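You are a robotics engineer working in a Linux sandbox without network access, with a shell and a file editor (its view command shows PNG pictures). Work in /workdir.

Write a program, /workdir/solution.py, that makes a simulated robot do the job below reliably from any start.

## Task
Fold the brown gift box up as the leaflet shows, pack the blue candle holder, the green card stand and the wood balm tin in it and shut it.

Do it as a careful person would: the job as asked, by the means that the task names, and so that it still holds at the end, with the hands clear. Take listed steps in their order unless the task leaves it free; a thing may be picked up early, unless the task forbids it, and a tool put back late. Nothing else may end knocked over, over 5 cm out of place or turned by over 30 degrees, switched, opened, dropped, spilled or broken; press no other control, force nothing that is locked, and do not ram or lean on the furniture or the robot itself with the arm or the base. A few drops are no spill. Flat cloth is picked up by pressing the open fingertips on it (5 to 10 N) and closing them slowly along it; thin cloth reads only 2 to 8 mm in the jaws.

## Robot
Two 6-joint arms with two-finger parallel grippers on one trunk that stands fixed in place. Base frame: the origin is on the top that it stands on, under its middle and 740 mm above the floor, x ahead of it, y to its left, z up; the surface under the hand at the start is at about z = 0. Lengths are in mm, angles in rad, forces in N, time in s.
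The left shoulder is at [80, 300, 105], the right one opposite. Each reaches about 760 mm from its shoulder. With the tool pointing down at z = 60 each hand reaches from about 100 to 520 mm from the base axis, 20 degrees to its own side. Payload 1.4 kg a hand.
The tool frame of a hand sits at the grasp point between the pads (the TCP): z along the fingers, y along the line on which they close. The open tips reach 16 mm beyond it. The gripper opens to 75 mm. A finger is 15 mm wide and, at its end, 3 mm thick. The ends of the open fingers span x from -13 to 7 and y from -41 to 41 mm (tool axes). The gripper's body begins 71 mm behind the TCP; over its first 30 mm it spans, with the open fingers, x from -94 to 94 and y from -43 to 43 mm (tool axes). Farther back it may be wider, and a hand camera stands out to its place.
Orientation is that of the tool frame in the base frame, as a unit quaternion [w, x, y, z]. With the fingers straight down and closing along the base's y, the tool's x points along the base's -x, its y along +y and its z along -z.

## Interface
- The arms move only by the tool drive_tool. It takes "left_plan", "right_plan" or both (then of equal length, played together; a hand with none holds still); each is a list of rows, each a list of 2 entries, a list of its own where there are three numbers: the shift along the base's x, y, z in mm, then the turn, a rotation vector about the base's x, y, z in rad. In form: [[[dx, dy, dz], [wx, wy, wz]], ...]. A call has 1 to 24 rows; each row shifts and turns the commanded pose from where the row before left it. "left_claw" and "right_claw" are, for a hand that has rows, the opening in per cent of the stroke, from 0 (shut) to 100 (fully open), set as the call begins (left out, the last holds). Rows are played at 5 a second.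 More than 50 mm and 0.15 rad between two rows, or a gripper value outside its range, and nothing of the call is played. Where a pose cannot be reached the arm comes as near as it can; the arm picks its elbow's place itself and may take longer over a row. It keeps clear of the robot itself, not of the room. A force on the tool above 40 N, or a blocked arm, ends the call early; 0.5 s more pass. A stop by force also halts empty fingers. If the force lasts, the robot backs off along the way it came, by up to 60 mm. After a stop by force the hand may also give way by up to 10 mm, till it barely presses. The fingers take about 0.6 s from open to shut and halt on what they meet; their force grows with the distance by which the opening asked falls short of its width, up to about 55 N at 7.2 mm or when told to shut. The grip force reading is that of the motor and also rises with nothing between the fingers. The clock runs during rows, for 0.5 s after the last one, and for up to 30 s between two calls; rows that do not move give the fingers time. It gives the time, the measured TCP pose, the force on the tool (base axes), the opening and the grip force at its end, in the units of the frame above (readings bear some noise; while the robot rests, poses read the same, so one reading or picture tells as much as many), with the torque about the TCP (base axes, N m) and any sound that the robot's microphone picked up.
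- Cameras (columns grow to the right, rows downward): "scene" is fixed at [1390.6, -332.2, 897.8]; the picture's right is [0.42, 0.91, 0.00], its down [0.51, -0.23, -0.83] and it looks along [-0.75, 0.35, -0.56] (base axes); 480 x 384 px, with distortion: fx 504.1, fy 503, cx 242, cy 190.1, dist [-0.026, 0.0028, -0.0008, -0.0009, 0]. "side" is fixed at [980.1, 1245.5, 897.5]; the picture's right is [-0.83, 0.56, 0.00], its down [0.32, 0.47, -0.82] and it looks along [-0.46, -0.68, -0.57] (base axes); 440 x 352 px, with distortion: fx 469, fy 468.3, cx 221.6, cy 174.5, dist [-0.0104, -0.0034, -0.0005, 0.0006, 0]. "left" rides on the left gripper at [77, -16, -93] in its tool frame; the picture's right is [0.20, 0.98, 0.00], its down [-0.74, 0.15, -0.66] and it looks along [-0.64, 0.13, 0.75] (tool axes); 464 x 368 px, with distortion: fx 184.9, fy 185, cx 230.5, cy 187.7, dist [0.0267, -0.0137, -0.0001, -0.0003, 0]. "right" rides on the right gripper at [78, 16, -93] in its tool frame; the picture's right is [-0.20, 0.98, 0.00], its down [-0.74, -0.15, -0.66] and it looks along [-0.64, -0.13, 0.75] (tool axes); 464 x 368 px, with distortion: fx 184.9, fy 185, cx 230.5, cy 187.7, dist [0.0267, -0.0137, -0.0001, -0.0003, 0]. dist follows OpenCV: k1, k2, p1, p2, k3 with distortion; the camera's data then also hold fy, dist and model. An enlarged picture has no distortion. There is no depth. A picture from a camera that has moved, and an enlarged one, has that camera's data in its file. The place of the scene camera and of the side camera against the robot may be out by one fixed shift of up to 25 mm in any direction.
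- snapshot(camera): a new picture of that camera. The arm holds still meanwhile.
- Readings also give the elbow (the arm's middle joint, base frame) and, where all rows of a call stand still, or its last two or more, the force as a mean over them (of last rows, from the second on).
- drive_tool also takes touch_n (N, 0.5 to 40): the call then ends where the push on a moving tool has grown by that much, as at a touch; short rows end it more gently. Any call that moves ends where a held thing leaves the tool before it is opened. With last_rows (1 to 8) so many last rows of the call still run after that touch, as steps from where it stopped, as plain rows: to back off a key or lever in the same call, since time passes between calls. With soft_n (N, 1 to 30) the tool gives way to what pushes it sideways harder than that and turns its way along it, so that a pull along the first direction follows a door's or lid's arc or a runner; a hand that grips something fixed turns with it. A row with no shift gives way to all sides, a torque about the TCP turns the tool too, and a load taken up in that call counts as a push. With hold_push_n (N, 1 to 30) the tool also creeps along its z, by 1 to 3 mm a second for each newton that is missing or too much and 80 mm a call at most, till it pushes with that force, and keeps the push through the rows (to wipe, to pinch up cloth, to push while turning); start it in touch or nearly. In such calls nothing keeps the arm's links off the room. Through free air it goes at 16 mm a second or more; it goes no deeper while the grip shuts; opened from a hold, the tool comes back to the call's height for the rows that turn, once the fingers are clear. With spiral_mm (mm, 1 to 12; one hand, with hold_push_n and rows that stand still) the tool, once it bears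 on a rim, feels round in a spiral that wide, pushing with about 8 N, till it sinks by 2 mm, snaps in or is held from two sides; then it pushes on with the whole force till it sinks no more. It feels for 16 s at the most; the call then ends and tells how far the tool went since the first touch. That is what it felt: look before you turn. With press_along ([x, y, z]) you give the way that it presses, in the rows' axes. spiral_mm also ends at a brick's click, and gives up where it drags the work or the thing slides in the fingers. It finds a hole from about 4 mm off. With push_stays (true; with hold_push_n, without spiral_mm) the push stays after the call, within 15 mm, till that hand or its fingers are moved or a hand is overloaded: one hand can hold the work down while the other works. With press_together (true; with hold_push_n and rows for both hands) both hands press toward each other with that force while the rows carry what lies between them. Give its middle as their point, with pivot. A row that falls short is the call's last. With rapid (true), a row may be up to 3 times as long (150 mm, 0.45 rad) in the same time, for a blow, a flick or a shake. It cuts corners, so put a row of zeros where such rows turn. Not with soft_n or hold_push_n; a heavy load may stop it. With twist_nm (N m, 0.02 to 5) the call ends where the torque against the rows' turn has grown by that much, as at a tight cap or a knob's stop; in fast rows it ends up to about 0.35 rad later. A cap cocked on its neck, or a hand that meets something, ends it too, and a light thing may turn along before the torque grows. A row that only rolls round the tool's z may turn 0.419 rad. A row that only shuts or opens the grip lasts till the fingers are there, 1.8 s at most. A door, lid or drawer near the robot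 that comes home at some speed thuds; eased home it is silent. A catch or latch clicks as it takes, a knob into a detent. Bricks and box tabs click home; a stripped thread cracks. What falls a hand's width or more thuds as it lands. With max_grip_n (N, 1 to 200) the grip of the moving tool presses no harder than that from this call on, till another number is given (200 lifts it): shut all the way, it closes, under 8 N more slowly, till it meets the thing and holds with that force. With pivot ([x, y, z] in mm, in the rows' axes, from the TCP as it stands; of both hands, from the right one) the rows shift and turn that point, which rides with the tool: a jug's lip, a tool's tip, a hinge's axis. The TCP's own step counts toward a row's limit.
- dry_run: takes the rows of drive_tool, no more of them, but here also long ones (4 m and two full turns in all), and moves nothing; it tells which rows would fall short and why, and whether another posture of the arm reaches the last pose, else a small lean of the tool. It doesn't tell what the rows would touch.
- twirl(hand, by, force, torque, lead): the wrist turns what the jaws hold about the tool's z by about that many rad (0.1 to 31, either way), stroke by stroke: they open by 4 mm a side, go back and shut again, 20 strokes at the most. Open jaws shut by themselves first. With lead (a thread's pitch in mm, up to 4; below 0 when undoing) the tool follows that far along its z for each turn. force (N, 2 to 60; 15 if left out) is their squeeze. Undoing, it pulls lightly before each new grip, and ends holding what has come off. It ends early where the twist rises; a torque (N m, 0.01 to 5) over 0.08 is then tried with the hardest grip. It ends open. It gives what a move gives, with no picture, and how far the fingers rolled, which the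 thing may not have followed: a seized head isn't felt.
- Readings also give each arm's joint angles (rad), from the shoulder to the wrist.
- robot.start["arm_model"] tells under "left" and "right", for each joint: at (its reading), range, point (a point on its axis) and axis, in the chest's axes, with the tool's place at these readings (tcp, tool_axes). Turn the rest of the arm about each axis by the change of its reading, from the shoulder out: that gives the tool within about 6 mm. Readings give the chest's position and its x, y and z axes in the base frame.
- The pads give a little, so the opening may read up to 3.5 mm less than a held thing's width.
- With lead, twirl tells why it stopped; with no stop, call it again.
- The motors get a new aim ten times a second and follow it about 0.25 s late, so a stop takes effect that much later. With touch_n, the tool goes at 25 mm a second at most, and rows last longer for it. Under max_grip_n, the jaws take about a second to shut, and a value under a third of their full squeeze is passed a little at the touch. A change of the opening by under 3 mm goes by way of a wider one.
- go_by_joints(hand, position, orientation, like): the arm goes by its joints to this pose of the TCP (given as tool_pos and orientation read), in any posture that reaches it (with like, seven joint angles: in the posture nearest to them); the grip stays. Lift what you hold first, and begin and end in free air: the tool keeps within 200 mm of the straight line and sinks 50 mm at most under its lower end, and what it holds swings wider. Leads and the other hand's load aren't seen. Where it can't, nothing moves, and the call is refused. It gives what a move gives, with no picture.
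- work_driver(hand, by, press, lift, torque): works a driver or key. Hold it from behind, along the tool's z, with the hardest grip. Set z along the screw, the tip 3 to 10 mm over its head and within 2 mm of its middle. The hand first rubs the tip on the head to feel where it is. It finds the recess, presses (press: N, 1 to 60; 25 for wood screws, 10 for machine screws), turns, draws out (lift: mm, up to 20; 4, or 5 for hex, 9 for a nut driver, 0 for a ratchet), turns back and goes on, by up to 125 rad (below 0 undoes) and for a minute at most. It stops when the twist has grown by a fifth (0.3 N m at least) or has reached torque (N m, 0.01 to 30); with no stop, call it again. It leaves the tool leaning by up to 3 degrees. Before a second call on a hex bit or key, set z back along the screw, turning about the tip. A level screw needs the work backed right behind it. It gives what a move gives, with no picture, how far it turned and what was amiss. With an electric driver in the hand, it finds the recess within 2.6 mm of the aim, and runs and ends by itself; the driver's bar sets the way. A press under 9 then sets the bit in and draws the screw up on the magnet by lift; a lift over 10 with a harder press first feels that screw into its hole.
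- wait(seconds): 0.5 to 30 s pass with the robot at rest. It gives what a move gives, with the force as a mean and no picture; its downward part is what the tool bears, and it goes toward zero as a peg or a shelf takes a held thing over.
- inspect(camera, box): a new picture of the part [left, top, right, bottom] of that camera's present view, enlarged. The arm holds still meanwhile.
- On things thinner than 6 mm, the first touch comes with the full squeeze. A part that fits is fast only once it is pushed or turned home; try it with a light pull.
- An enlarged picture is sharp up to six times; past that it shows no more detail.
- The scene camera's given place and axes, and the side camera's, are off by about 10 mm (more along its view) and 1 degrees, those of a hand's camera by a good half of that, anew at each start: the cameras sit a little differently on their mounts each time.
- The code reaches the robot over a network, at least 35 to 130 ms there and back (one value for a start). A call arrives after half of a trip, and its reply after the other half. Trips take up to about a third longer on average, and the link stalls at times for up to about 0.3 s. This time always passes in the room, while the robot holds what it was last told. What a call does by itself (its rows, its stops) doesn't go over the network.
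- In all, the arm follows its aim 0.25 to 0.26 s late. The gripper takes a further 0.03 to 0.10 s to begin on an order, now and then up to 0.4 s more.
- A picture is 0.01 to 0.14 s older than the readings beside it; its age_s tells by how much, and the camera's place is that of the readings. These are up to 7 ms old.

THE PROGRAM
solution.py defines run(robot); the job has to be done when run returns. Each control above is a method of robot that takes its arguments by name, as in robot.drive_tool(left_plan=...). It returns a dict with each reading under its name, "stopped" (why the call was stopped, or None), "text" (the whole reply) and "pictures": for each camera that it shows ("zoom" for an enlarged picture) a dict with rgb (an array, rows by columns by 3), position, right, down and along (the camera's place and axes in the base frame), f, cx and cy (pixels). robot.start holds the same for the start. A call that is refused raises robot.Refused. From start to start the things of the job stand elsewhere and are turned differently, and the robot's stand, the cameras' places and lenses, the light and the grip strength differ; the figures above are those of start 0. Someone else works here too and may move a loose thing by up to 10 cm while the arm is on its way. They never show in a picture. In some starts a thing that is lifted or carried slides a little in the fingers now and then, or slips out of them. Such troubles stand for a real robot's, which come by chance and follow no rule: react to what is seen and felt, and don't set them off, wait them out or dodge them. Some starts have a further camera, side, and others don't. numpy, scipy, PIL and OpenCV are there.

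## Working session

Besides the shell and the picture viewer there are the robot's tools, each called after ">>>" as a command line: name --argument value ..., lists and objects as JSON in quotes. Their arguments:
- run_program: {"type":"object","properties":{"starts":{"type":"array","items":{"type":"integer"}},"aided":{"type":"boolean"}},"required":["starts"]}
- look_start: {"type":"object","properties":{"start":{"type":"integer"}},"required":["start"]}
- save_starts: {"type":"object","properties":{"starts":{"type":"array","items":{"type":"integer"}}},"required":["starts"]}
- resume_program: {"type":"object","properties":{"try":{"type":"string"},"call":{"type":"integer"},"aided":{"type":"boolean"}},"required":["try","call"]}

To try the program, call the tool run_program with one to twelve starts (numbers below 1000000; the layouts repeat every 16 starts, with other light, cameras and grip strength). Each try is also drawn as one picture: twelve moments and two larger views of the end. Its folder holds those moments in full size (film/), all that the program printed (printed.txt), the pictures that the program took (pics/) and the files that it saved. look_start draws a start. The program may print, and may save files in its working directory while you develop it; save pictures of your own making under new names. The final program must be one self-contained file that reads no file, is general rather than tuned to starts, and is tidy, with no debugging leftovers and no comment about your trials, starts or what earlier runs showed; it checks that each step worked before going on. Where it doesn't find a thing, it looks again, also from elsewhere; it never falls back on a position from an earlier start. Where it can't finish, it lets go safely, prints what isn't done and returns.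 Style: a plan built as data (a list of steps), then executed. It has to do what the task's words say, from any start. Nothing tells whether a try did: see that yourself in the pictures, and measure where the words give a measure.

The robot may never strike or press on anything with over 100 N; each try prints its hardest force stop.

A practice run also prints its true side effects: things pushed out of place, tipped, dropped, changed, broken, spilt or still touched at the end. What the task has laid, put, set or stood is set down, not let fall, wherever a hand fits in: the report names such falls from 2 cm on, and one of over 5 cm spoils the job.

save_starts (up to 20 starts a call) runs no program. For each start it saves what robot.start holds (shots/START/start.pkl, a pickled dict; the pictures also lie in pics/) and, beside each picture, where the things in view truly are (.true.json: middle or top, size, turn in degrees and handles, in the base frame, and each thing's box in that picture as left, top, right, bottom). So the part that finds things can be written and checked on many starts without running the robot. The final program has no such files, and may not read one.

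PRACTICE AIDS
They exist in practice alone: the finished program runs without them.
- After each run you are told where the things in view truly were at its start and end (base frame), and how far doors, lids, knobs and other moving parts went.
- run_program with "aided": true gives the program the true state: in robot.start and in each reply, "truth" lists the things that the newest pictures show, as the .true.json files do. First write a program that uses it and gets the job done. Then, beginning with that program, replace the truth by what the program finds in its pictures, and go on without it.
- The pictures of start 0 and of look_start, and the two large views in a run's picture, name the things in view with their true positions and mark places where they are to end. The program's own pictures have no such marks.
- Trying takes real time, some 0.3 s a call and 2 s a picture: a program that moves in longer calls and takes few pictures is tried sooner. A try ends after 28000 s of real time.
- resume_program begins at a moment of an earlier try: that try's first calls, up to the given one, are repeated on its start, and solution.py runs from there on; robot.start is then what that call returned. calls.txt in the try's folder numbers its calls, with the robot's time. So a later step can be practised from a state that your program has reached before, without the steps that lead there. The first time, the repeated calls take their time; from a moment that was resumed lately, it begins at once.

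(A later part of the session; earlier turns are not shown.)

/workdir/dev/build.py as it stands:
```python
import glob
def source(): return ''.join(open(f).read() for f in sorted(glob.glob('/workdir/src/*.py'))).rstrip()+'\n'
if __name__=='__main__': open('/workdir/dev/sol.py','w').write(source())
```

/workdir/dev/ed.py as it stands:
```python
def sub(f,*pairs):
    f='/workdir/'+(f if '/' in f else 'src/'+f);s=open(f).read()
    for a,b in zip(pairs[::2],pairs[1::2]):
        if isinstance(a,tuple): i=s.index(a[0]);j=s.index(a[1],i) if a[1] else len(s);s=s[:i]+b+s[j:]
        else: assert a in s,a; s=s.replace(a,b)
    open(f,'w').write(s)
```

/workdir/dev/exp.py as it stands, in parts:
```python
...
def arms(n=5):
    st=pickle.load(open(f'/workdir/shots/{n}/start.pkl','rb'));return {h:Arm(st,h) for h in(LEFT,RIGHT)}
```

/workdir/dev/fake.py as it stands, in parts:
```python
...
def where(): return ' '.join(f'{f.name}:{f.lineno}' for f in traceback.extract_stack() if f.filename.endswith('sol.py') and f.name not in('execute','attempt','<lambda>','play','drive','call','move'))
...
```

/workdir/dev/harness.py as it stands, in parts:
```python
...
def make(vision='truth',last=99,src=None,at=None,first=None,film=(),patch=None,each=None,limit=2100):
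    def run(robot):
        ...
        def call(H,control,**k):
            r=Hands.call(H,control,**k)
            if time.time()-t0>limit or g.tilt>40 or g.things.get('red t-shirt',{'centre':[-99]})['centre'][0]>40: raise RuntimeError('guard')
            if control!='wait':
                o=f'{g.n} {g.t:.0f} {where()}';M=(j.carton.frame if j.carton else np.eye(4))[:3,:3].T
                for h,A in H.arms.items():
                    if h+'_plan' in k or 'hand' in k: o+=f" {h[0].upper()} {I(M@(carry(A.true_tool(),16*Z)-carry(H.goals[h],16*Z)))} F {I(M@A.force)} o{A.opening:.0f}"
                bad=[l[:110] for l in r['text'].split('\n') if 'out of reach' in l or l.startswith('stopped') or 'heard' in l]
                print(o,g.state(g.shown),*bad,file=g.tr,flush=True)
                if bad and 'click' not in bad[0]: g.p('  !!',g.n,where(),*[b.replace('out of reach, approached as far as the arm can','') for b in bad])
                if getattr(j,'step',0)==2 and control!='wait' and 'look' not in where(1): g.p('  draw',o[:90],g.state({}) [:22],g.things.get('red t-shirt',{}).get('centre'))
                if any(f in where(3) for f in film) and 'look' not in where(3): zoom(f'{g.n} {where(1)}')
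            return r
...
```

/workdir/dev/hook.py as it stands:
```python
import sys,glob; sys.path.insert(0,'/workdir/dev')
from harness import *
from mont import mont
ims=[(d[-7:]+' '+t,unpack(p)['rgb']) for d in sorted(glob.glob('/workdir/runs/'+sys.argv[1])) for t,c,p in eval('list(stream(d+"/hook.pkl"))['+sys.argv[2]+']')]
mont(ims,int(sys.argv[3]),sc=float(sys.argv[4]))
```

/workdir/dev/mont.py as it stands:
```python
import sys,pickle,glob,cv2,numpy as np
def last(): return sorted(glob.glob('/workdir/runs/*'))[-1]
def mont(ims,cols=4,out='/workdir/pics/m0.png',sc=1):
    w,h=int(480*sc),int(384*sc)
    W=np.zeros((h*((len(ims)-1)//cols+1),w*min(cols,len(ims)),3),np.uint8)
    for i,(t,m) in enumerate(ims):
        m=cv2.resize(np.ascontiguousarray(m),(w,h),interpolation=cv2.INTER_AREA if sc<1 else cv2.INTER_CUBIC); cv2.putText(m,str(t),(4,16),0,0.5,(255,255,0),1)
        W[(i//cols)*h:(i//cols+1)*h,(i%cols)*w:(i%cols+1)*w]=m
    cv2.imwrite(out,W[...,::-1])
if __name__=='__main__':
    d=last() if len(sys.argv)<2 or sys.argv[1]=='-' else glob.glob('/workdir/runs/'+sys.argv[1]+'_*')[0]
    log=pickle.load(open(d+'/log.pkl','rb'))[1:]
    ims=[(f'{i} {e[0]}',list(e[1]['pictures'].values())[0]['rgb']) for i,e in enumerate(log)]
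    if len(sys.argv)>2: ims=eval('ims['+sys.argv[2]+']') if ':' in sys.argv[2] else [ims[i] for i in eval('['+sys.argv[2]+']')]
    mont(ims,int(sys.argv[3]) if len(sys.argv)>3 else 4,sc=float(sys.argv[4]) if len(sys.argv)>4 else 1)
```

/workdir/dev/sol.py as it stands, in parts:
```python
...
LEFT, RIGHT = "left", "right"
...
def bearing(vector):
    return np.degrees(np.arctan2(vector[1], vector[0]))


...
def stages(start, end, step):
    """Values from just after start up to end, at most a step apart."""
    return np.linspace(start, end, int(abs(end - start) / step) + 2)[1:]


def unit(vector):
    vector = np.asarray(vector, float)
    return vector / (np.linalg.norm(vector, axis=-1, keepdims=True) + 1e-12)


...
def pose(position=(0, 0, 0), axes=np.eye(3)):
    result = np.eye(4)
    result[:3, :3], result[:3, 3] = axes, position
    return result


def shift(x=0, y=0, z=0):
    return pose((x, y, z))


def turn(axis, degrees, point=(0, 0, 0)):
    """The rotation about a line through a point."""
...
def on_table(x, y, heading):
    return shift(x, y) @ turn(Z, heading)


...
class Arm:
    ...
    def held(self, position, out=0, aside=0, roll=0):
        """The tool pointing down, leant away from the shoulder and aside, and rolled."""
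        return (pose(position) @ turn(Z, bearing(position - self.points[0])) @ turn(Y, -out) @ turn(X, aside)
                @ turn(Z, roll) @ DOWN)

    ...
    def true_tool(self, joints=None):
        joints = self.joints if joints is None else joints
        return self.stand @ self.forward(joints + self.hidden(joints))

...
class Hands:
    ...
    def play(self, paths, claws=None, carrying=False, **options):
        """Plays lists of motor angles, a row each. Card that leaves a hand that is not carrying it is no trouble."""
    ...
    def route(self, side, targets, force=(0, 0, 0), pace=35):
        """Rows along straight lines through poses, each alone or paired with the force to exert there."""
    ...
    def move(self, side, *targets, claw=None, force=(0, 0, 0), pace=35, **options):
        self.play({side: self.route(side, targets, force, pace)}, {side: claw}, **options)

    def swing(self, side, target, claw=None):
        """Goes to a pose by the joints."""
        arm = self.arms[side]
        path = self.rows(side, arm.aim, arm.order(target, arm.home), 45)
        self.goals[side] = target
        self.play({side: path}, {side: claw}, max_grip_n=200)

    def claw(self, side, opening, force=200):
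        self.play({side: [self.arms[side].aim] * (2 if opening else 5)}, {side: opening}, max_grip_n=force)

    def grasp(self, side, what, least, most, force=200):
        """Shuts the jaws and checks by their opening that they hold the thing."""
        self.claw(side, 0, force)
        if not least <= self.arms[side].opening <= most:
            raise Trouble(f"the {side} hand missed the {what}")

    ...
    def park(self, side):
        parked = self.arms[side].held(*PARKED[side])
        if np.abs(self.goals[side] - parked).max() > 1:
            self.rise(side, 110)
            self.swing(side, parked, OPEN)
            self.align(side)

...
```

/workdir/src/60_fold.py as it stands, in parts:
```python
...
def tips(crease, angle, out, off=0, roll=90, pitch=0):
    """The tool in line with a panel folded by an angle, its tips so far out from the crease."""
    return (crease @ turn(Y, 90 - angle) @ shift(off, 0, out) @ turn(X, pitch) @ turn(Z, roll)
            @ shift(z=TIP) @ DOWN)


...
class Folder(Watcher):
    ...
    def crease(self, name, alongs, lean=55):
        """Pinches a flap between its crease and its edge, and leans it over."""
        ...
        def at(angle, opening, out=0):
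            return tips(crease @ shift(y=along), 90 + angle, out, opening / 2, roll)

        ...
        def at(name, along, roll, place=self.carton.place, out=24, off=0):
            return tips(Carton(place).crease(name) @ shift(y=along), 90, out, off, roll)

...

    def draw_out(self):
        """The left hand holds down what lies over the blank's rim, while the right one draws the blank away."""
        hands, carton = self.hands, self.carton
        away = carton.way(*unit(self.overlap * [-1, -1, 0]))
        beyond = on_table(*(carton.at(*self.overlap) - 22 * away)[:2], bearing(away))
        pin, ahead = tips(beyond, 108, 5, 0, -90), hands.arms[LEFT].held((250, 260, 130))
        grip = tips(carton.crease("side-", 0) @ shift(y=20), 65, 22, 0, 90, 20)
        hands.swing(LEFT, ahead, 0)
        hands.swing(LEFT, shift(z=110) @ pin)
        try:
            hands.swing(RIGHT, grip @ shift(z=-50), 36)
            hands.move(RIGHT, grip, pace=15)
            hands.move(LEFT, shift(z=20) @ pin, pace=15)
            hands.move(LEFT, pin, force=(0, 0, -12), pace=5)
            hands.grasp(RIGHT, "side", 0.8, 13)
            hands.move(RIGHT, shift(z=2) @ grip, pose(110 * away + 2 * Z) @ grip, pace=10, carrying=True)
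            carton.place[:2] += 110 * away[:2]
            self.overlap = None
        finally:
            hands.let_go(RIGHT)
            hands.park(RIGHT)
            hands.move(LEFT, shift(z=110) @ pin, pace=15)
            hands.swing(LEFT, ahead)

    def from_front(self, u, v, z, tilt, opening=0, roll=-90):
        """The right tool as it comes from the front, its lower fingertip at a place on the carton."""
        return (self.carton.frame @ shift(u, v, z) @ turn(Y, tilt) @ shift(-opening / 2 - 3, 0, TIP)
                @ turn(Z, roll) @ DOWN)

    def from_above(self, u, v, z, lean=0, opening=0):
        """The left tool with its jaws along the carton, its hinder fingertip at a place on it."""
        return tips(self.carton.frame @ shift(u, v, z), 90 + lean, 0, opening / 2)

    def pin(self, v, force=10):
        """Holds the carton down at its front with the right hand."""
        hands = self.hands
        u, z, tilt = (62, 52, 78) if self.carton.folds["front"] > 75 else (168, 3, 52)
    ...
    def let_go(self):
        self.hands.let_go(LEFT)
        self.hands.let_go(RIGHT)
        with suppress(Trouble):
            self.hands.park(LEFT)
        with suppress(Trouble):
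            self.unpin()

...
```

>>> resume_program --try "069_start131" --call 127 --aided true

```text
start 131: the program ran to its end; ended at 238 s after 34 calls; force stops 0; side effects: none; picture: runs/073_start131/film.png
truly, at the start (base frame, mm): brown gift box middle [282.0, 260.0, 2.0], turned 96.0 degrees; blue candle holder middle [315.0, -10.0, 14.0], turned 86.0 degrees; brown gift box inside top [280.0, 260.0, 3.0], turned 96.0 degrees; green card stand middle [399.0, -16.0, 14.0], turned 86.0 degrees; wood balm tin middle [484.0, -22.0, 14.0], turned 86.0 degrees; folded green t-shirt middle [455.0, -245.0, 31.0], turned 91.0 degrees; brown gift box front wall middle [388.0, 270.0, 2.0], turned to -0.0 degrees (shut 90.0, open 0.0); brown gift box wall top middle [416.0, 273.0, 2.0], turned to 0.0 degrees (shut 90.0, open 0.0); folded green t-shirt middle [445.0, -249.0, 10.0], turned 89.0 degrees; brown gift box inner wall middle [443.0, 276.0, 2.0], turned to 0.0 degrees (shut 90.0, open 0.0); brown gift box right front ear middle [378.0, 381.0, 2.0], turned to 0.0 degrees (shut 90.0, open 0.0); brown gift box left front ear middle [400.0, 160.0, 2.0], turned to 0.0 degrees (shut 90.0, open 0.0); brown gift box right side middle [271.0, 371.0, 2.0], turned to -0.0 degrees (shut 90.0, open 0.0); blue t-shirt middle [208.0, -283.0, 31.0], its own corners (two of the hem, then the upper outer ends) [[285.0, -276.0, 1.0], [213.0, -286.0, 1.0], [157.0, -182.0, 1.0], [262.0, -358.0, 1.0]], the middle of its top edge [123.0, -259.0, 5.0], 20% lying open; brown gift box left side middle [293.0, 149.0, 2.0], turned to 0.0 degrees (shut 90.0, open 0.0); brown gift box back wall middle [176.0, 249.0, 2.0], turned to 0.1 degrees (shut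 90.0, open 0.0)
truly, at the end (base frame, mm): brown gift box middle [361.0, 264.0, 2.0], turned 95.0 degrees; blue candle holder middle [315.0, -10.0, 14.0], turned 86.0 degrees; brown gift box inside top [359.0, 263.0, 3.0], turned 95.0 degrees; green card stand middle [399.0, -16.0, 14.0], turned 86.0 degrees; wood balm tin middle [484.0, -22.0, 14.0], turned 86.0 degrees; red t-shirt middle [-138.0, 268.0, 26.0], its own corners (two of the hem, then the upper outer ends) [[-230.0, 263.0, 2.0], [-171.0, 254.0, 2.0], [-85.0, 157.0, 1.0], [-197.0, 349.0, 1.0]], the middle of its top edge [-47.0, 240.0, 3.0], 23% lying open; brown gift box lid flap middle [59.0, 235.0, 2.0], turned to 1.4 degrees (shut 90.0, open 0.0); folded green t-shirt middle [455.0, -245.0, 31.0], turned 91.0 degrees; blue t-shirt middle [208.0, -283.0, 31.0], its own corners (two of the hem, then the upper outer ends) [[285.0, -276.0, 1.0], [213.0, -286.0, 1.0], [157.0, -182.0, 1.0], [262.0, -358.0, 1.0]], the middle of its top edge [123.0, -259.0, 5.0], 20% lying open; folded green t-shirt middle [445.0, -249.0, 10.0], turned 89.0 degrees; brown gift box lid middle [155.0, 244.0, 2.0], turned to 0.1 degrees (shut 90.0, open 0.0); brown gift box right lid wing middle [142.0, 344.0, 2.0], turned to 0.3 degrees (shut 90.0, open 0.0); orange pen blank middle [-159.0, 24.0, 10.0], turned -92.0 degrees; brown gift box left lid wing middle [161.0, 144.0, 2.0], turned to 0.1 degrees (shut 90.0, open 0.0); red pen blank middle [-149.0, -12.0, 10.0], turned -87.0 degrees; grey order tray middle [399.0, -16.0, 6.0], turned 86.0 degrees
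truly, parts that move: brown gift box front wall turns from 90 (shut) to 0 (open) degrees: -0 at the start, -0 to 2.1 on the way, 0.5 at the end; brown gift box wall top turns from 90 (shut) to 0 (open) degrees: 0 at the start, -0.1 to 0.5 on the way, 0.5 at the end; brown gift box inner wall turns from 90 (shut) to 0 (open) degrees: 0 at the start, 0 to 0.1 on the way, 0.1 at the end; brown gift box right front ear turns from 90 (shut) to 0 (open) degrees: 0 at the start, 0 to 0 on the way, 0 at the end; brown gift box left front ear turns from 90 (shut) to 0 (open) degrees: 0 at the start, -1 to 0 on the way, -0.7 at the end; brown gift box right side turns from 90 (shut) to 0 (open) degrees: -0 at the start, -0 to 0.5 on the way, 0.4 at the end; brown gift box left side turns from 90 (shut) to 0 (open) degrees: 0 at the start, 0 to 71.2 on the way, 63.9 at the end; brown gift box back wall turns from 90 (shut) to 0 (open) degrees: 0.1 at the start, -2.6 to 8.1 on the way, -0.1 at the end
```

```bash
cd /workdir; cut -c7-130 runs/073_start131/out.txt | sed 's/\.0//g'; python3 dev/hook.py '073*' : 3 0.9
```

```text
p [-319.8   20.5    3. ]
 128 184  L -2 0 -0 F -1 -0 -1 o44 | 280 256 6 s-=71 None
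 129 187  L -1 -1 -1 F -1 -0 0 o44 | 280 256 6 s-=71 [-117, 273, 31]
 130 189  L 0 1 0 F -1 0 0 o44 | 280 256 6 s-=71 [-117, 272, 30]
 131 191  L 0 1 3 F -1 -1 21 o43 | 280 256 6 s-=71 [-116, 272, 28]
 134 193  L -1 1 2 F 0 -3 18 o30 | 276 256 7 flap=-2 s- [-116, 272, 28]
 135 195  L 2 3 2 F -2 -2 16 o19 | 275 256 7 t1 flap=-2 [-114, 273, 28]
 136 196  L 3 5 3 F -2 -1 16 o11 | 275 268 9 t1 flap=-2 [-114, 273, 28]
 137 198  L 2 5 3 F -1 -2 17 o7 | 275 268 9 t1 flap=-2 [-114, 273, 28]
 138 199  L 3 5 2 F -1 -0 4 o7 | 275 268 9 t1 flap=-2 [-114, 273, 28]
 140 202  R 0 -2 -0 F -3 -3 -0 o36 | 275 268 9 t1 flap=-2 [-114, 273, 28]
 141 204  R -2 -2 1 F -3 -3 -0 o36 | 275 268 9 flap=-2 s- [-114, 273, 28]
 142 206 grasp:785 R 0 3 3 F -2 -2 1 o2 | 276 264 8 flap=-2 s- [-114, 274, 28]
 143 208  L 7 4 2 F 3 -1 5 o6 R -9 6 3 F -9 -1 0 o2 | 286 268 9 t2 back=-3 [-110, 273, 28]
 144 210  L 8 3 3 F 7 0 4 o6 R -8 4 4 F -11 -1 0 o2 | 299 267 10 t2 back=- [-109, 273, 28]
 145 211  L -1 1 2 F 8 -2 1 o6 R -1 -0 4 F -13 0 0 o2 | 316 265 10 t2 back=- [-114, 271, 28]
 146 213  L -1 -1 3 F 15 -1 -0 o6 R -1 1 6 F -19 0 0 o2 | 320 268 10 t2 back=- [-114, 270, 28]
 147 215  L -83 -15 11 F -0 0 1 o6 R 80 -12 33 F -5 -3 0 o2 | 447 266 -3 t13 back= [-178, 259, 32]
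 148 217  L -103 -18 18 F 2 0 -1 o6 R 97 -18 42 F -4 -4 -1 o2 | 473 262 -5 t17 back= [-189, 257, 35]
 150 222  L -15 1 1 F -2 -2 9 o6 R 5 -0 3 F 2 3 3 o2 | 361 264 5 t1 s-=65 [-140, 268, 26]
 151 223 let_go:813 R 1 -1 -2 F 0 0 -1 o2 | 361 264 5 t1 s-=64 [-140, 268, 26]
 152 224 let_go:814 R 1 -0 -2 F 0 0 -2 o24 | 361 264 5 s-=64 [-139, 268, 26]
 153 225 let_go:815 R 1 1 -0 F 3 4 0 o24 | 361 264 5 s-=64 [-139, 268, 26]
 154 226 let_go:817 rise:807 R 1 -0 -2 F -0 -1 -1 o24 | 361 264 5 s-=64 [-139, 268, 26]
 155 229 park:802 R 2 0 -0 F 2 0 2 o75 | 361 264 5 s-=64 [-138, 268, 26]
 156 230 park:803 align:823 L -14 1 1 F -2 -1 8 o6 R 2 1 -0 F 2 -1 0 o75 | 361 264 5 s-=64 [-138, 268, 26]
 158 236  L -7 4 1 F -0 -1 4 o30 | 361 264 5 s-=64 [-138, 268, 25]
 159 238  L -1 -1 -0 F 0 1 -0 o30 | 361 264 5 s-=64 [-138, 268, 26]
 the blank from wh n161 t238 c1 | 361 264 5 s-=64 ERR -82 -8 1 {}
r/dev/harness.py", line 113, in attempt  "/workdir/dev/sol.py", line 1609, in attempt   File "solution.py", line 42, in draw
87 cpu 1
```

View /workdir/pics/m0.png

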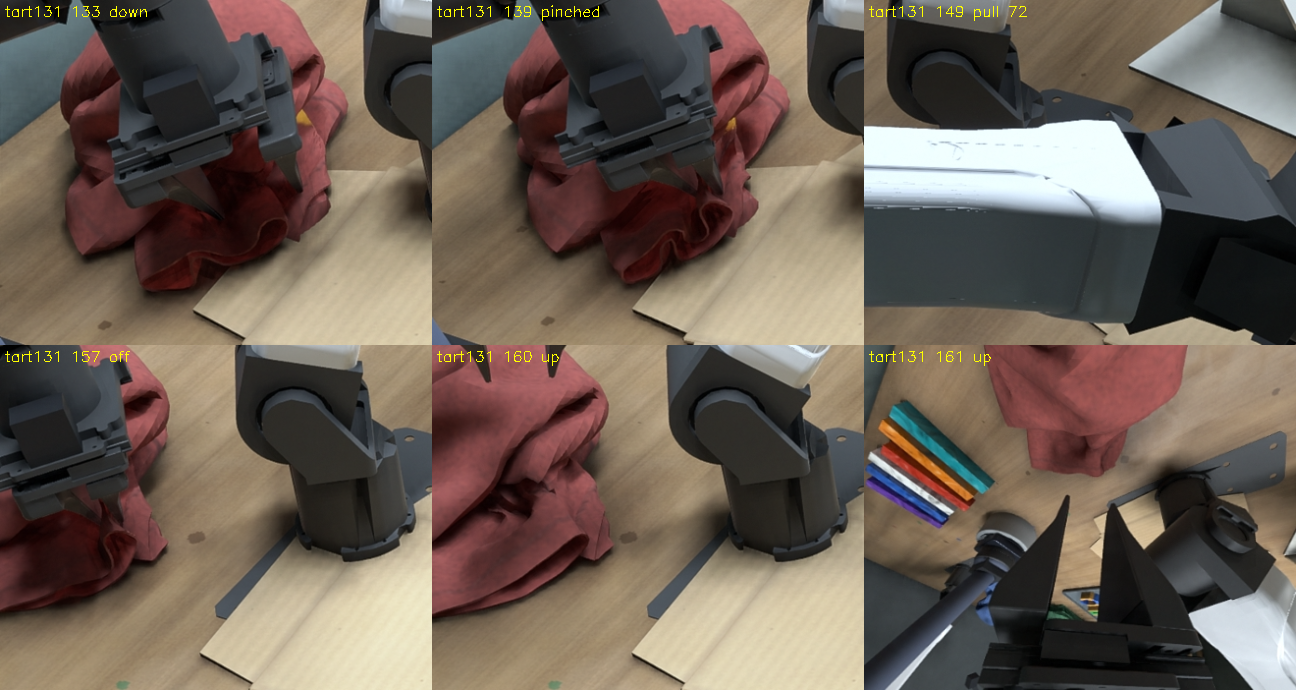

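```bash
cd /workdir; python3 - <<'E'
import sys; sys.path.insert(0,'dev')
from ed import sub
sub('60_fold.py',("    def draw_out","    def from_front"),
'''    def draw_out(self):
        """The left hand pinches cloth that lies over the blank's rim, and the right one draws the blank away."""
        hands, carton, left = self.hands, self.carton, self.hands.arms[LEFT]
        away, ahead = carton.way(*unit(self.overlap * [-1, -1, 0])), left.held((250, 260, 130))
        pinch = tips(on_table(*(carton.at(*self.overlap) - 16 * away)[:2], bearing(away)), 103, 6, 0, -50)
        grip = tips(carton.crease("side-", 0) @ shift(y=20), 65, 16, 0, 90, 20)

        def pull(length, force, back=0):
            hands.play({LEFT: hands.route(LEFT, [pose(back * away) @ pinch], -force * away, 6),
                        RIGHT: hands.route(RIGHT, [pose(length * away + 2 * Z) @ grip], force * away, 6)})
            return (pinch - left.true_tool())[:3, 3] @ away > 15

        hands.swing(LEFT, ahead, 44)
        try:
            hands.swing(LEFT, shift(z=110) @ pinch)
            hands.swing(RIGHT, grip @ shift(z=-50), 40)
            hands.move(RIGHT, grip, pace=15)
            hands.move(LEFT, shift(z=17) @ pinch, pace=15)
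            hands.move(LEFT, shift(z=-3) @ pinch, force=(0, 0, -3), pace=5)
            for opening in (32, 20, 10):
                hands.claw(LEFT, opening)
            hands.grasp(LEFT, "cloth", 1.5, 20)
            hands.move(LEFT, pinch)
            hands.grasp(RIGHT, "side", 0.8, 13)
            freed = any(pull(25 + 2 * force, force) for force in stages(0, 30, 2.5)) and left.opening > 1.5
            pull(75 * freed, 0, 15 * freed)
            if freed:
                carton.place[:2] += 80 * away[:2]
                self.overlap = None
        finally:
            hands.let_go(RIGHT)
            hands.let_go(LEFT)
            hands.park(RIGHT)
            hands.swing(LEFT, ahead)

''')
E
grep -n "def overlaid" -A22 src/32_match.py
```

```text
59:def overlaid(views, blank):
60-    """The points on the rim of the flat blank over which something of another colour lies."""
61-    rim, votes = carry(blank.frame, (BLANK.points - 3 * BLANK.outward)[BLANK.cut]), 0
62-    for view in views:
63-        pixels = view.pixels(rim, view.camera)[None]
64-        votes += sample(view.clear, pixels)[0] * np.sign(np.abs(sample(view.hue, pixels)[0]) - 0.13)
65-    return rim[votes > 1.5]
66-
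67-
68-def placed(panels, owner, points):
69-    return np.einsum("nij,nj->ni", panels[owner, :3, :3], points) + panels[owner, :3, 3]
70-
71-
72-def in_panels(panels, points):
73-    """Points in the frame of each panel."""
74-    return (points - panels[:, None, :3, 3]) @ panels[:, :3, :3]
75-
76-
77-class Outline:
78-    """The points on the cut edges and folded creases that a picture should show."""
79-
80-    def __init__(self, view, camera, carton):
81-        panels, bent = carton.panels(), np.array([carton.folds[name] for name in PANELS])[BLANK.crease]
```

```bash
cd /workdir; python3 - <<'E'
import sys; sys.path.insert(0,'dev')
from ed import sub
sub('60_fold.py','''            hands.let_go(LEFT)
            hands.park(RIGHT)
            hands.swing(LEFT, ahead)
''','''            hands.park(RIGHT)
            hands.claw(LEFT, 30)
            hands.move(LEFT, shift(z=110) @ pinch, pace=15)
            hands.swing(LEFT, ahead)
''')
sub('dev/harness.py',"if getattr(j,'step',0)==2 and control!='wait' and 'look' not in where(1):","if 'pull' in where(3):")
E
python3 dev/build.py; cp dev/sol.py sol_074.py; python3 dev/fake.py 3 4 1 2>&1 | tail -12 | cut -c1-200
cat > solution.py <<'E'
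import sys; sys.path.insert(0,'/workdir/dev')
from harness import *
run=make(vision='real',limit=3000)
E
python3 -c "
used=[100,101,103,106,107,111,112,113,114,118,120,121,124,125,126,*range(128,138),139,140,145,148,149]
import collections;print(sorted(collections.Counter(u%16 for u in used).items()))"
```

```text
0 survey:876 views_of:904 swing:778 leaflet 34 stalk
2 draw_out:1070 swing:778 leaflet 5 upper
2 draw_out:1070 swing:778 left room -5 z 132 [84. 97. 98.]
2 draw_out:1089 left room -5 z 132 [84. 97. 98.]
2 draw_out:1090 swing:778 leaflet 5 upper

 3 197 s 131 calls 34 pictures
[(0, 2), (1, 3), (2, 2), (3, 1), (4, 3), (5, 3), (6, 2), (7, 2), (8, 2), (9, 2), (10, 1), (11, 2), (12, 2), (13, 1), (14, 1), (15, 1)]
```

```bash
cd /workdir; python3 - <<'E'
import sys; sys.path.insert(0,'dev')
from ed import sub
sub('60_fold.py',"hands.swing(LEFT, shift(z=110) @ pinch)","hands.swing(LEFT, above @ turn(Z, 40))",
"hands.move(LEFT, shift(z=17) @ pinch, pace=15)","hands.move(LEFT, above, shift(z=17) @ pinch, pace=15)",
"hands.move(LEFT, shift(z=110) @ pinch, pace=15)","hands.move(LEFT, above, above @ turn(Z, 40), pace=15)",
'''        grip = tips(carton.crease("side-", 0) @ shift(y=20), 65, 16, 0, 90, 20)''','''        above, grip = shift(z=105) @ pinch, tips(carton.crease("side-", 0) @ shift(y=20), 65, 16, 0, 90, 20)''')
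E
python3 dev/build.py; cp dev/sol.py sol_074.py; python3 dev/fake.py 3 4 1 2>&1 | tail -12 | cut -c1-200
```

```text
0 survey:876 views_of:904 swing:778 leaflet 34 stalk
2 draw_out:1070 swing:778 left room -0 z 127 [85. 97. 60.]
2 draw_out:1089 left room -0 z 127 [85. 97. 60.]

 3 199 s 131 calls 34 pictures
```

>>> run_program --starts '[147,163,144,138,141,142,143,146,150,151]' --aided true

```text
start 147: the program ran to its end; ended at 1434 s after 868 calls; force stops 2, the hardest at 40 N; side effects: none; picture: runs/074_start147/film.png
truly, at the start (base frame, mm): brown gift box middle [282.0, 260.0, 2.0], turned 96.0 degrees; blue candle holder middle [315.0, -10.0, 14.0], turned 86.0 degrees; brown gift box inside top [280.0, 260.0, 3.0], turned 96.0 degrees; green card stand middle [399.0, -16.0, 14.0], turned 86.0 degrees; wood balm tin middle [484.0, -22.0, 14.0], turned 86.0 degrees; folded green t-shirt middle [455.0, -245.0, 31.0], turned 91.0 degrees; brown gift box front wall middle [388.0, 270.0, 2.0], turned to -0.0 degrees (shut 90.0, open 0.0); brown gift box wall top middle [416.0, 273.0, 2.0], turned to 0.0 degrees (shut 90.0, open 0.0); folded green t-shirt middle [445.0, -249.0, 10.0], turned 89.0 degrees; brown gift box inner wall middle [443.0, 276.0, 2.0], turned to 0.0 degrees (shut 90.0, open 0.0); brown gift box right front ear middle [378.0, 381.0, 2.0], turned to 0.0 degrees (shut 90.0, open 0.0); brown gift box left front ear middle [400.0, 160.0, 2.0], turned to 0.0 degrees (shut 90.0, open 0.0); brown gift box right side middle [271.0, 371.0, 2.0], turned to -0.0 degrees (shut 90.0, open 0.0); blue t-shirt middle [208.0, -283.0, 31.0], its own corners (two of the hem, then the upper outer ends) [[285.0,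 -276.0, 1.0], [213.0, -286.0, 1.0], [157.0, -182.0, 1.0], [262.0, -358.0, 1.0]], the middle of its top edge [123.0, -259.0, 5.0], 20% lying open; brown gift box left side middle [293.0, 149.0, 2.0], turned to 0.0 degrees (shut 90.0, open 0.0); brown gift box back wall middle [176.0, 249.0, 2.0], turned to 0.1 degrees (shut 90.0, open 0.0)
truly, at the end (base frame, mm): brown gift box middle [313.0, 220.0, 2.0], turned -90.0 degrees; blue candle holder middle [283.0, 185.0, 13.0], turned 118.0 degrees; brown gift box inside top [315.0, 220.0, 3.0], turned -90.0 degrees; green card stand middle [310.0, 257.0, 13.0], turned -179.0 degrees; wood balm tin middle [350.0, 186.0, 13.0], turned 117.0 degrees; brown gift box lid middle [318.0, 220.0, 50.0], turned to 90.2 degrees (shut 90.0, open 0.0); brown gift box wall top middle [235.0, 219.0, 51.0], turned to 89.3 degrees (shut 90.0, open 0.0); brown gift box right lid wing middle [315.0, 142.0, 31.0], turned to 103.4 degrees (shut 90.0, open 0.0); brown gift box lid flap middle [242.0, 219.0, 29.0], turned to 90.1 degrees (shut 90.0, open 0.0); brown gift box inner wall middle [238.0, 219.0, 26.0], turned to 89.8 degrees (shut 90.0, open 0.0); brown gift box right front ear middle [235.0, 162.0, 26.0], turned to 89.6 degrees (shut 90.0, open 0.0); brown gift box front wall middle [231.0, 219.0, 26.0], turned to 89.4 degrees (shut 90.0, open 0.0); brown gift box right side middle [314.0, 133.0, 26.0], turned to 89.2 degrees (shut 90.0, open 0.0); brown gift box left front ear middle [234.0, 277.0, 26.0], turned to 89.6 degrees (shut 90.0, open 0.0); folded green t-shirt middle [455.0, -245.0, 31.0], turned 91.0 degrees; brown gift box left lid wing middle [314.0, 303.0, 31.0], turned to 87.7 degrees (shut 90.0, open 0.0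)
truly, parts that move: brown gift box front wall turns from 90 (shut) to 0 (open) degrees: -0 at the start, -2.5 to 90.6 on the way, 89.4 at the end; brown gift box wall top turns from 90 (shut) to 0 (open) degrees: 0 at the start, -0.2 to 98 on the way, 89.3 at the end; brown gift box inner wall turns from 90 (shut) to 0 (open) degrees: 0 at the start, -0.1 to 103.1 on the way, 89.8 at the end; brown gift box right front ear turns from 90 (shut) to 0 (open) degrees: 0 at the start, -27.6 to 159.6 on the way, 89.6 at the end; brown gift box left front ear turns from 90 (shut) to 0 (open) degrees: 0 at the start, -26 to 164.3 on the way, 89.6 at the end; brown gift box right side turns from 90 (shut) to 0 (open) degrees: -0 at the start, -0 to 149.3 on the way, 89.2 at the end; brown gift box left side turns from 90 (shut) to 0 (open) degrees: 0 at the start, 0 to 149.1 on the way, 89.2 at the end; brown gift box back wall turns from 90 (shut) to 0 (open) degrees: 0.1 at the start, -1.8 to 90.5 on the way, 90.5 at the end

start 163: the program ran to its end; ended at 1418 s after 908 calls; force stops 2, the hardest at 40 N; side effects: none; picture: runs/074_start163/film.png
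truly, at the start (base frame, mm): brown gift box middle [282.0, 260.0, 2.0], turned 96.0 degrees; blue candle holder middle [315.0, -10.0, 14.0], turned 86.0 degrees; brown gift box inside top [280.0, 260.0, 3.0], turned 96.0 degrees; green card stand middle [399.0, -16.0, 14.0], turned 86.0 degrees; wood balm tin middle [484.0, -22.0, 14.0], turned 86.0 degrees; folded green t-shirt middle [455.0, -245.0, 31.0], turned 91.0 degrees; brown gift box front wall middle [388.0, 270.0, 2.0], turned to -0.0 degrees (shut 90.0, open 0.0); brown gift box wall top middle [416.0, 273.0, 2.0], turned to 0.0 degrees (shut 90.0, open 0.0); folded green t-shirt middle [445.0, -249.0, 10.0], turned 89.0 degrees; brown gift box inner wall middle [443.0, 276.0, 2.0], turned to 0.0 degrees (shut 90.0, open 0.0); brown gift box right front ear middle [378.0, 381.0, 2.0], turned to 0.0 degrees (shut 90.0, open 0.0); brown gift box left front ear middle [400.0, 160.0, 2.0], turned to 0.0 degrees (shut 90.0, open 0.0); brown gift box right side middle [271.0, 371.0, 2.0], turned to -0.0 degrees (shut 90.0, open 0.0); blue t-shirt middle [208.0, -283.0, 31.0], its own corners (two of the hem, then the upper outer ends) [[285.0, -276.0, 1.0], [213.0, -286.0, 1.0], [157.0, -182.0, 1.0], [262.0, -358.0, 1.0]], the middle of its top edge [123.0, -259.0, 5.0], 20% lying open; brown gift box left side middle [293.0, 149.0, 2.0], turned to 0.0 degrees (shut 90.0, open 0.0); brown gift box back wall middle [176.0, 249.0, 2.0], turned to 0.1 degrees (shut 90.0, open 0.0)
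truly, at the end (base frame, mm): brown gift box middle [305.0, 221.0, 2.0], turned -87.0 degrees; brown gift box inside top [307.0, 221.0, 3.0], turned -87.0 degrees; green card stand middle [301.0, 255.0, 13.0], turned -178.0 degrees; wood balm tin middle [344.0, 188.0, 13.0], turned 120.0 degrees; brown gift box lid middle [310.0, 221.0, 50.0], turned to 89.8 degrees (shut 90.0, open 0.0); brown gift box wall top middle [227.0, 217.0, 51.0], turned to 89.5 degrees (shut 90.0, open 0.0); brown gift box right lid wing middle [311.0, 143.0, 32.0], turned to 103.4 degrees (shut 90.0, open 0.0); brown gift box lid flap middle [234.0, 217.0, 30.0], turned to 90.4 degrees (shut 90.0, open 0.0); brown gift box inner wall middle [231.0, 217.0, 26.0], turned to 89.7 degrees (shut 90.0, open 0.0); brown gift box right front ear middle [230.0, 159.0, 26.0], turned to 89.6 degrees (shut 90.0, open 0.0); brown gift box front wall middle [224.0, 217.0, 26.0], turned to 89.4 degrees (shut 90.0, open 0.0); brown gift box right side middle [310.0, 134.0, 26.0], turned to 89.2 degrees (shut 90.0, open 0.0); brown gift box left front ear middle [224.0, 274.0, 26.0], turned to 89.6 degrees (shut 90.0, open 0.0); brown gift box left lid wing middle [303.0, 303.0, 32.0], turned to 87.7 degrees (shut 90.0, open 0.0); folded green t-shirt middle [455.0, -245.0, 31.0], turned 91.0 degrees; blue t-shirt middle [208.0, -283.0, 31.0], its own corners (two of the hem, then the upper outer ends) [[285.0, -276.0, 1.0], [213.0, -286.0, 1.0], [157.0, -182.0, 1.0], [262.0, -358.0, 1.0]], the middle of its top edge [123.0, -259.0, 5.0], 20% lying open
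truly, parts that move: brown gift box front wall turns from 90 (shut) to 0 (open) degrees: -0 at the start, -1.3 to 90.6 on the way, 89.4 at the end; brown gift box wall top turns from 90 (shut) to 0 (open) degrees: 0 at the start, -0.2 to 97.5 on the way, 89.5 at the end; brown gift box inner wall turns from 90 (shut) to 0 (open) degrees: 0 at the start, -0.1 to 107.4 on the way, 89.7 at the end; brown gift box right front ear turns from 90 (shut) to 0 (open) degrees: 0 at the start, -28 to 160.4 on the way, 89.6 at the end; brown gift box left front ear turns from 90 (shut) to 0 (open) degrees: 0 at the start, -26.1 to 164.1 on the way, 89.6 at the end; brown gift box right side turns from 90 (shut) to 0 (open) degrees: -0 at the start, -0 to 150 on the way, 89.2 at the end; brown gift box left side turns from 90 (shut) to 0 (open) degrees: 0 at the start, 0 to 149.1 on the way, 89.2 at the end; brown gift box back wall turns from 90 (shut) to 0 (open) degrees: 0.1 at the start, -3 to 90.5 on the way, 90.3 at the end

start 144: the program ran to its end; ended at 1342 s after 826 calls; force stops 0; side effects: none; picture: runs/074_start144/film.png
truly, at the start (base frame, mm): brown gift box middle [383.0, 250.0, 2.0], turned 94.0 degrees; blue candle holder middle [334.0, -29.0, 14.0], turned 89.0 degrees; brown gift box inside top [381.0, 250.0, 3.0], turned 94.0 degrees; green card stand middle [419.0, -31.0, 14.0], turned 89.0 degrees; wood balm tin middle [504.0, -33.0, 14.0], turned 89.0 degrees; folded green t-shirt middle [455.0, -245.0, 31.0], turned 91.0 degrees; folded green t-shirt middle [445.0, -249.0, 10.0], turned 89.0 degrees; brown gift box right side middle [375.0, 361.0, 2.0], turned to 0.0 degrees (shut 90.0, open 0.0); brown gift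 box front wall middle [489.0, 258.0, 2.0], turned to -0.0 degrees (shut 90.0, open 0.0); brown gift box right front ear middle [482.0, 368.0, 2.0], turned to -0.0 degrees (shut 90.0, open 0.0); brown gift box wall top middle [517.0, 260.0, 2.0], turned to -0.0 degrees (shut 90.0, open 0.0); brown gift box back wall middle [277.0, 243.0, 2.0], turned to -0.0 degrees (shut 90.0, open 0.0); brown gift box right back ear middle [270.0, 353.0, 2.0], turned to 0.0 degrees (shut 90.0, open 0.0); brown gift box inner wall middle [544.0, 261.0, 2.0], turned to 0.0 degrees (shut 90.0, open 0.0); brown gift box left side middle [391.0, 139.0, 2.0], turned to 0.0 degrees (shut 90.0, open 0.0); blue t-shirt middle [208.0, -283.0, 31.0], its own corners (two of the hem, then the upper outer ends) [[285.0, -276.0, 1.0], [213.0, -286.0, 1.0], [157.0, -182.0, 1.0], [262.0, -358.0, 1.0]], the middle of its top edge [123.0, -259.0, 5.0], 20% lying open
truly, at the end (base frame, mm): brown gift box middle [293.0, 212.0, 2.0], turned -84.0 degrees; blue candle holder middle [272.0, 174.0, 13.0], turned 124.0 degrees; brown gift box inside top [294.0, 212.0, 3.0], turned -84.0 degrees; green card stand middle [288.0, 247.0, 13.0], turned -175.0 degrees; wood balm tin middle [331.0, 182.0, 13.0], turned 125.0 degrees; brown gift box lid middle [297.0, 212.0, 50.0], turned to 90.1 degrees (shut 90.0, open 0.0); brown gift box wall top middle [214.0, 204.0, 51.0], turned to 88.8 degrees (shut 90.0, open 0.0); brown gift box lid flap middle [221.0, 205.0, 29.0], turned to 90.2 degrees (shut 90.0, open 0.0); brown gift box right lid wing middle [302.0, 135.0, 31.0], turned to 103.4 degrees (shut 90.0, open 0.0); brown gift box inner wall middle [218.0, 205.0, 27.0], turned to 90.4 degrees (shut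 90.0, open 0.0); brown gift box front wall middle [211.0, 204.0, 26.0], turned to 89.4 degrees (shut 90.0, open 0.0); brown gift box right front ear middle [220.0, 147.0, 26.0], turned to 89.6 degrees (shut 90.0, open 0.0); brown gift box right side middle [301.0, 125.0, 26.0], turned to 89.2 degrees (shut 90.0, open 0.0); brown gift box left front ear middle [209.0, 262.0, 26.0], turned to 89.6 degrees (shut 90.0, open 0.0); blue t-shirt middle [208.0, -283.0, 31.0], its own corners (two of the hem, then the upper outer ends) [[285.0, -276.0, 1.0], [213.0, -286.0, 1.0], [157.0, -182.0, 1.0], [262.0, -358.0, 1.0]], the middle of its top edge [123.0, -259.0, 5.0], 20% lying open; brown gift box left lid wing middle [286.0, 294.0, 31.0], turned to 87.7 degrees (shut 90.0, open 0.0)
truly, parts that move: brown gift box right side turns from 90 (shut) to 0 (open) degrees: 0 at the start, 0 to 148.9 on the way, 89.2 at the end; brown gift box front wall turns from 90 (shut) to 0 (open) degrees: -0 at the start, -1.9 to 90.6 on the way, 89.4 at the end; brown gift box right front ear turns from 90 (shut) to 0 (open) degrees: -0 at the start, -25.9 to 159.3 on the way, 89.6 at the end; brown gift box wall top turns from 90 (shut) to 0 (open) degrees: -0 at the start, -0.2 to 98.2 on the way, 88.8 at the end; brown gift box back wall turns from 90 (shut) to 0 (open) degrees: -0 at the start, -1.5 to 90.5 on the way, 90.5 at the end; brown gift box right back ear turns from 90 (shut) to 0 (open) degrees: 0 at the start, -26 to 172 on the way, 90.2 at the end; brown gift box inner wall turns from 90 (shut) to 0 (open) degrees: 0 at the start, -0.1 to 108.2 on the way, 90.4 at the end; brown gift box left side turns from 90 (shut) to 0 (open) degrees: 0 at the start, 0 to 148.5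 on the way, 89.2 at the end

start 138: the program ran to its end; ended at 1257 s after 801 calls; force stops 0; side effects: none; picture: runs/074_start138/film.png
truly, at the start (base frame, mm): brown gift box middle [354.0, 273.0, 2.0], turned 94.0 degrees; blue candle holder middle [254.0, -18.0, 14.0], turned 83.0 degrees; brown gift box inside top [352.0, 273.0, 3.0], turned 94.0 degrees; green card stand middle [338.0, -29.0, 14.0], turned 83.0 degrees; wood balm tin middle [422.0, -40.0, 14.0], turned 83.0 degrees; folded green t-shirt middle [455.0, -245.0, 31.0], turned 91.0 degrees; brown gift box front wall middle [460.0, 280.0, 2.0], turned to -0.0 degrees (shut 90.0, open 0.0); folded green t-shirt middle [445.0, -249.0, 10.0], turned 89.0 degrees; brown gift box wall top middle [488.0, 281.0, 2.0], turned to -0.0 degrees (shut 90.0, open 0.0); brown gift box right side middle [347.0, 384.0, 2.0], turned to 0.0 degrees (shut 90.0, open 0.0); brown gift box right front ear middle [454.0, 391.0, 2.0], turned to -0.0 degrees (shut 90.0, open 0.0); brown gift box inner wall middle [515.0, 283.0, 2.0], turned to 0.0 degrees (shut 90.0, open 0.0); brown gift box left side middle [361.0, 162.0, 2.0], turned to 0.0 degrees (shut 90.0, open 0.0); brown gift box left front ear middle [468.0, 169.0, 2.0], turned to -0.0 degrees (shut 90.0, open 0.0); brown gift box back wall middle [248.0, 266.0, 2.0], turned to -0.0 degrees (shut 90.0, open 0.0); brown gift box right back ear middle [241.0, 377.0, 2.0], turned to 0.0 degrees (shut 90.0, open 0.0)
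truly, at the end (base frame, mm): brown gift box middle [318.0, 219.0, 2.0], turned -88.0 degrees; blue candle holder middle [294.0, 181.0, 13.0], turned 123.0 degrees; brown gift box inside top [320.0, 219.0, 3.0], turned -88.0 degrees; green card stand middle [314.0, 254.0, 13.0], turned -175.0 degrees; wood balm tin middle [360.0, 186.0, 13.0], turned 130.0 degrees; brown gift box lid middle [323.0, 219.0, 50.0], turned to 90.1 degrees (shut 90.0, open 0.0); brown gift box left lid wing middle [317.0, 302.0, 31.0], turned to 87.7 degrees (shut 90.0, open 0.0); brown gift box left side middle [315.0, 306.0, 26.0], turned to 89.2 degrees (shut 90.0, open 0.0); brown gift box wall top middle [240.0, 217.0, 51.0], turned to 88.8 degrees (shut 90.0, open 0.0); brown gift box left back ear middle [393.0, 281.0, 26.0], turned to 91.9 degrees (shut 90.0, open 0.0); brown gift box left front ear middle [238.0, 274.0, 26.0], turned to 89.6 degrees (shut 90.0, open 0.0); brown gift box lid flap middle [247.0, 217.0, 29.0], turned to 90.2 degrees (shut 90.0, open 0.0); brown gift box inner wall middle [244.0, 217.0, 27.0], turned to 90.3 degrees (shut 90.0, open 0.0); brown gift box back wall middle [400.0, 222.0, 26.0], turned to 90.5 degrees (shut 90.0, open 0.0); folded green t-shirt middle [455.0, -245.0, 31.0], turned 91.0 degrees; brown gift box front wall middle [236.0, 216.0, 26.0], turned to 89.4 degrees (shut 90.0, open 0.0)
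truly, parts that move: brown gift box front wall turns from 90 (shut) to 0 (open) degrees: -0 at the start, -2.6 to 90.7 on the way, 89.4 at the end; brown gift box wall top turns from 90 (shut) to 0 (open) degrees: -0 at the start, -0.2 to 98.9 on the way, 88.8 at the end; brown gift box right side turns from 90 (shut) to 0 (open) degrees: 0 at the start, 0 to 149.4 on the way, 89.2 at the end; brown gift box right front ear turns from 90 (shut) to 0 (open) degrees: -0 at the start, -27.4 to 159.4 on the way, 89.6 at the end; brown gift box inner wall turns from 90 (shut) to 0 (open) degrees: 0 at the start, -0.1 to 109.8 on the way, 90.3 at the end; brown gift box left side turns from 90 (shut) to 0 (open) degrees: 0 at the start, -0.1 to 148.2 on the way, 89.2 at the end; brown gift box left front ear turns from 90 (shut) to 0 (open) degrees: -0 at the start, -23.5 to 164.5 on the way, 89.6 at the end; brown gift box back wall turns from 90 (shut) to 0 (open) degrees: -0 at the start, -1.2 to 90.5 on the way, 90.5 at the end

start 141: the program ran to its end; ended at 1392 s after 846 calls; force stops 0; side effects: none; picture: runs/074_start141/film.png
truly, at the start (base frame, mm): brown gift box middle [448.0, 233.0, 2.0], turned 83.0 degrees; blue candle holder middle [328.0, -23.0, 14.0], turned 86.0 degrees; brown gift box inside top [446.0, 233.0, 3.0], turned 83.0 degrees; green card stand middle [413.0, -29.0, 14.0], turned 86.0 degrees; wood balm tin middle [498.0, -34.0, 14.0], turned 86.0 degrees; folded green t-shirt middle [455.0, -245.0, 31.0], turned 91.0 degrees; folded green t-shirt middle [445.0, -249.0, 10.0], turned 89.0 degrees; brown gift box right back ear middle [356.0, 355.0, 2.0], turned to 0.0 degrees (shut 90.0, open 0.0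); brown gift box back wall middle [342.0, 245.0, 2.0], turned to -0.0 degrees (shut 90.0, open 0.0); brown gift box right side middle [461.0, 343.0, 2.0], turned to 0.0 degrees (shut 90.0, open 0.0); brown gift box right lid wing middle [251.0, 357.0, 2.0], turned to 0.0 degrees (shut 90.0, open 0.0); brown gift box lid middle [242.0, 256.0, 2.0], turned to 0.0 degrees (shut 90.0, open 0.0); brown gift box right front ear middle [567.0, 330.0, 2.0], turned to -0.0 degrees (shut 90.0, open 0.0); brown gift box front wall middle [554.0, 220.0, 2.0], turned to -0.0 degrees (shut 90.0, open 0.0); brown gift box left back ear middle [330.0, 134.0, 2.0], turned to 0.0 degrees (shut 90.0, open 0.0); brown gift box left side middle [435.0, 122.0, 2.0], turned to 0.0 degrees (shut 90.0, open 0.0)
truly, at the end (base frame, mm): brown gift box middle [315.0, 219.0, 2.0], turned -86.0 degrees; blue candle holder middle [289.0, 182.0, 13.0], turned 123.0 degrees; brown gift box inside top [317.0, 219.0, 3.0], turned -86.0 degrees; green card stand middle [314.0, 255.0, 13.0], turned -177.0 degrees; wood balm tin middle [358.0, 186.0, 13.0], turned 135.0 degrees; brown gift box lid middle [320.0, 220.0, 50.0], turned to 90.0 degrees (shut 90.0, open 0.0); brown gift box wall top middle [237.0, 214.0, 51.0], turned to 89.0 degrees (shut 90.0, open 0.0); brown gift box lid flap middle [244.0, 215.0, 29.0], turned to 90.3 degrees (shut 90.0, open 0.0); brown gift box right lid wing middle [322.0, 142.0, 31.0], turned to 103.4 degrees (shut 90.0, open 0.0); brown gift box inner wall middle [241.0, 215.0, 27.0], turned to 90.2 degrees (shut 90.0, open 0.0); brown gift box right front ear middle [241.0, 157.0, 26.0], turned to 89.6 degrees (shut 90.0, open 0.0); brown gift box front wall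 middle [234.0, 214.0, 26.0], turned to 89.4 degrees (shut 90.0, open 0.0); brown gift box right side middle [321.0, 133.0, 26.0], turned to 89.2 degrees (shut 90.0, open 0.0); brown gift box left front ear middle [233.0, 272.0, 26.0], turned to 89.6 degrees (shut 90.0, open 0.0); folded green t-shirt middle [455.0, -245.0, 31.0], turned 91.0 degrees; brown gift box left lid wing middle [311.0, 302.0, 31.0], turned to 87.7 degrees (shut 90.0, open 0.0)
truly, parts that move: brown gift box right back ear turns from 90 (shut) to 0 (open) degrees: 0 at the start, -28.6 to 172 on the way, 90.1 at the end; brown gift box back wall turns from 90 (shut) to 0 (open) degrees: -0 at the start, -1.5 to 90.5 on the way, 90.5 at the end; brown gift box right side turns from 90 (shut) to 0 (open) degrees: 0 at the start, 0 to 150 on the way, 89.2 at the end; brown gift box right lid wing turns from 90 (shut) to 0 (open) degrees: 0 at the start, 0 to 172 on the way, 103.4 at the end; brown gift box lid turns from 90 (shut) to 0 (open) degrees: 0 at the start, -1.1 to 90 on the way, 90 at the end; brown gift box right front ear turns from 90 (shut) to 0 (open) degrees: -0 at the start, -28.5 to 160.3 on the way, 89.6 at the end; brown gift box front wall turns from 90 (shut) to 0 (open) degrees: -0 at the start, -0.6 to 90.7 on the way, 89.4 at the end; brown gift box left back ear turns from 90 (shut) to 0 (open) degrees: 0 at the start, -20.6 to 172 on the way, 91.7 at the end

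start 142: the program ran to its end; ended at 1399 s after 915 calls; force stops 2, the hardest at 40 N; side effects: none; picture: runs/074_start142/film.png
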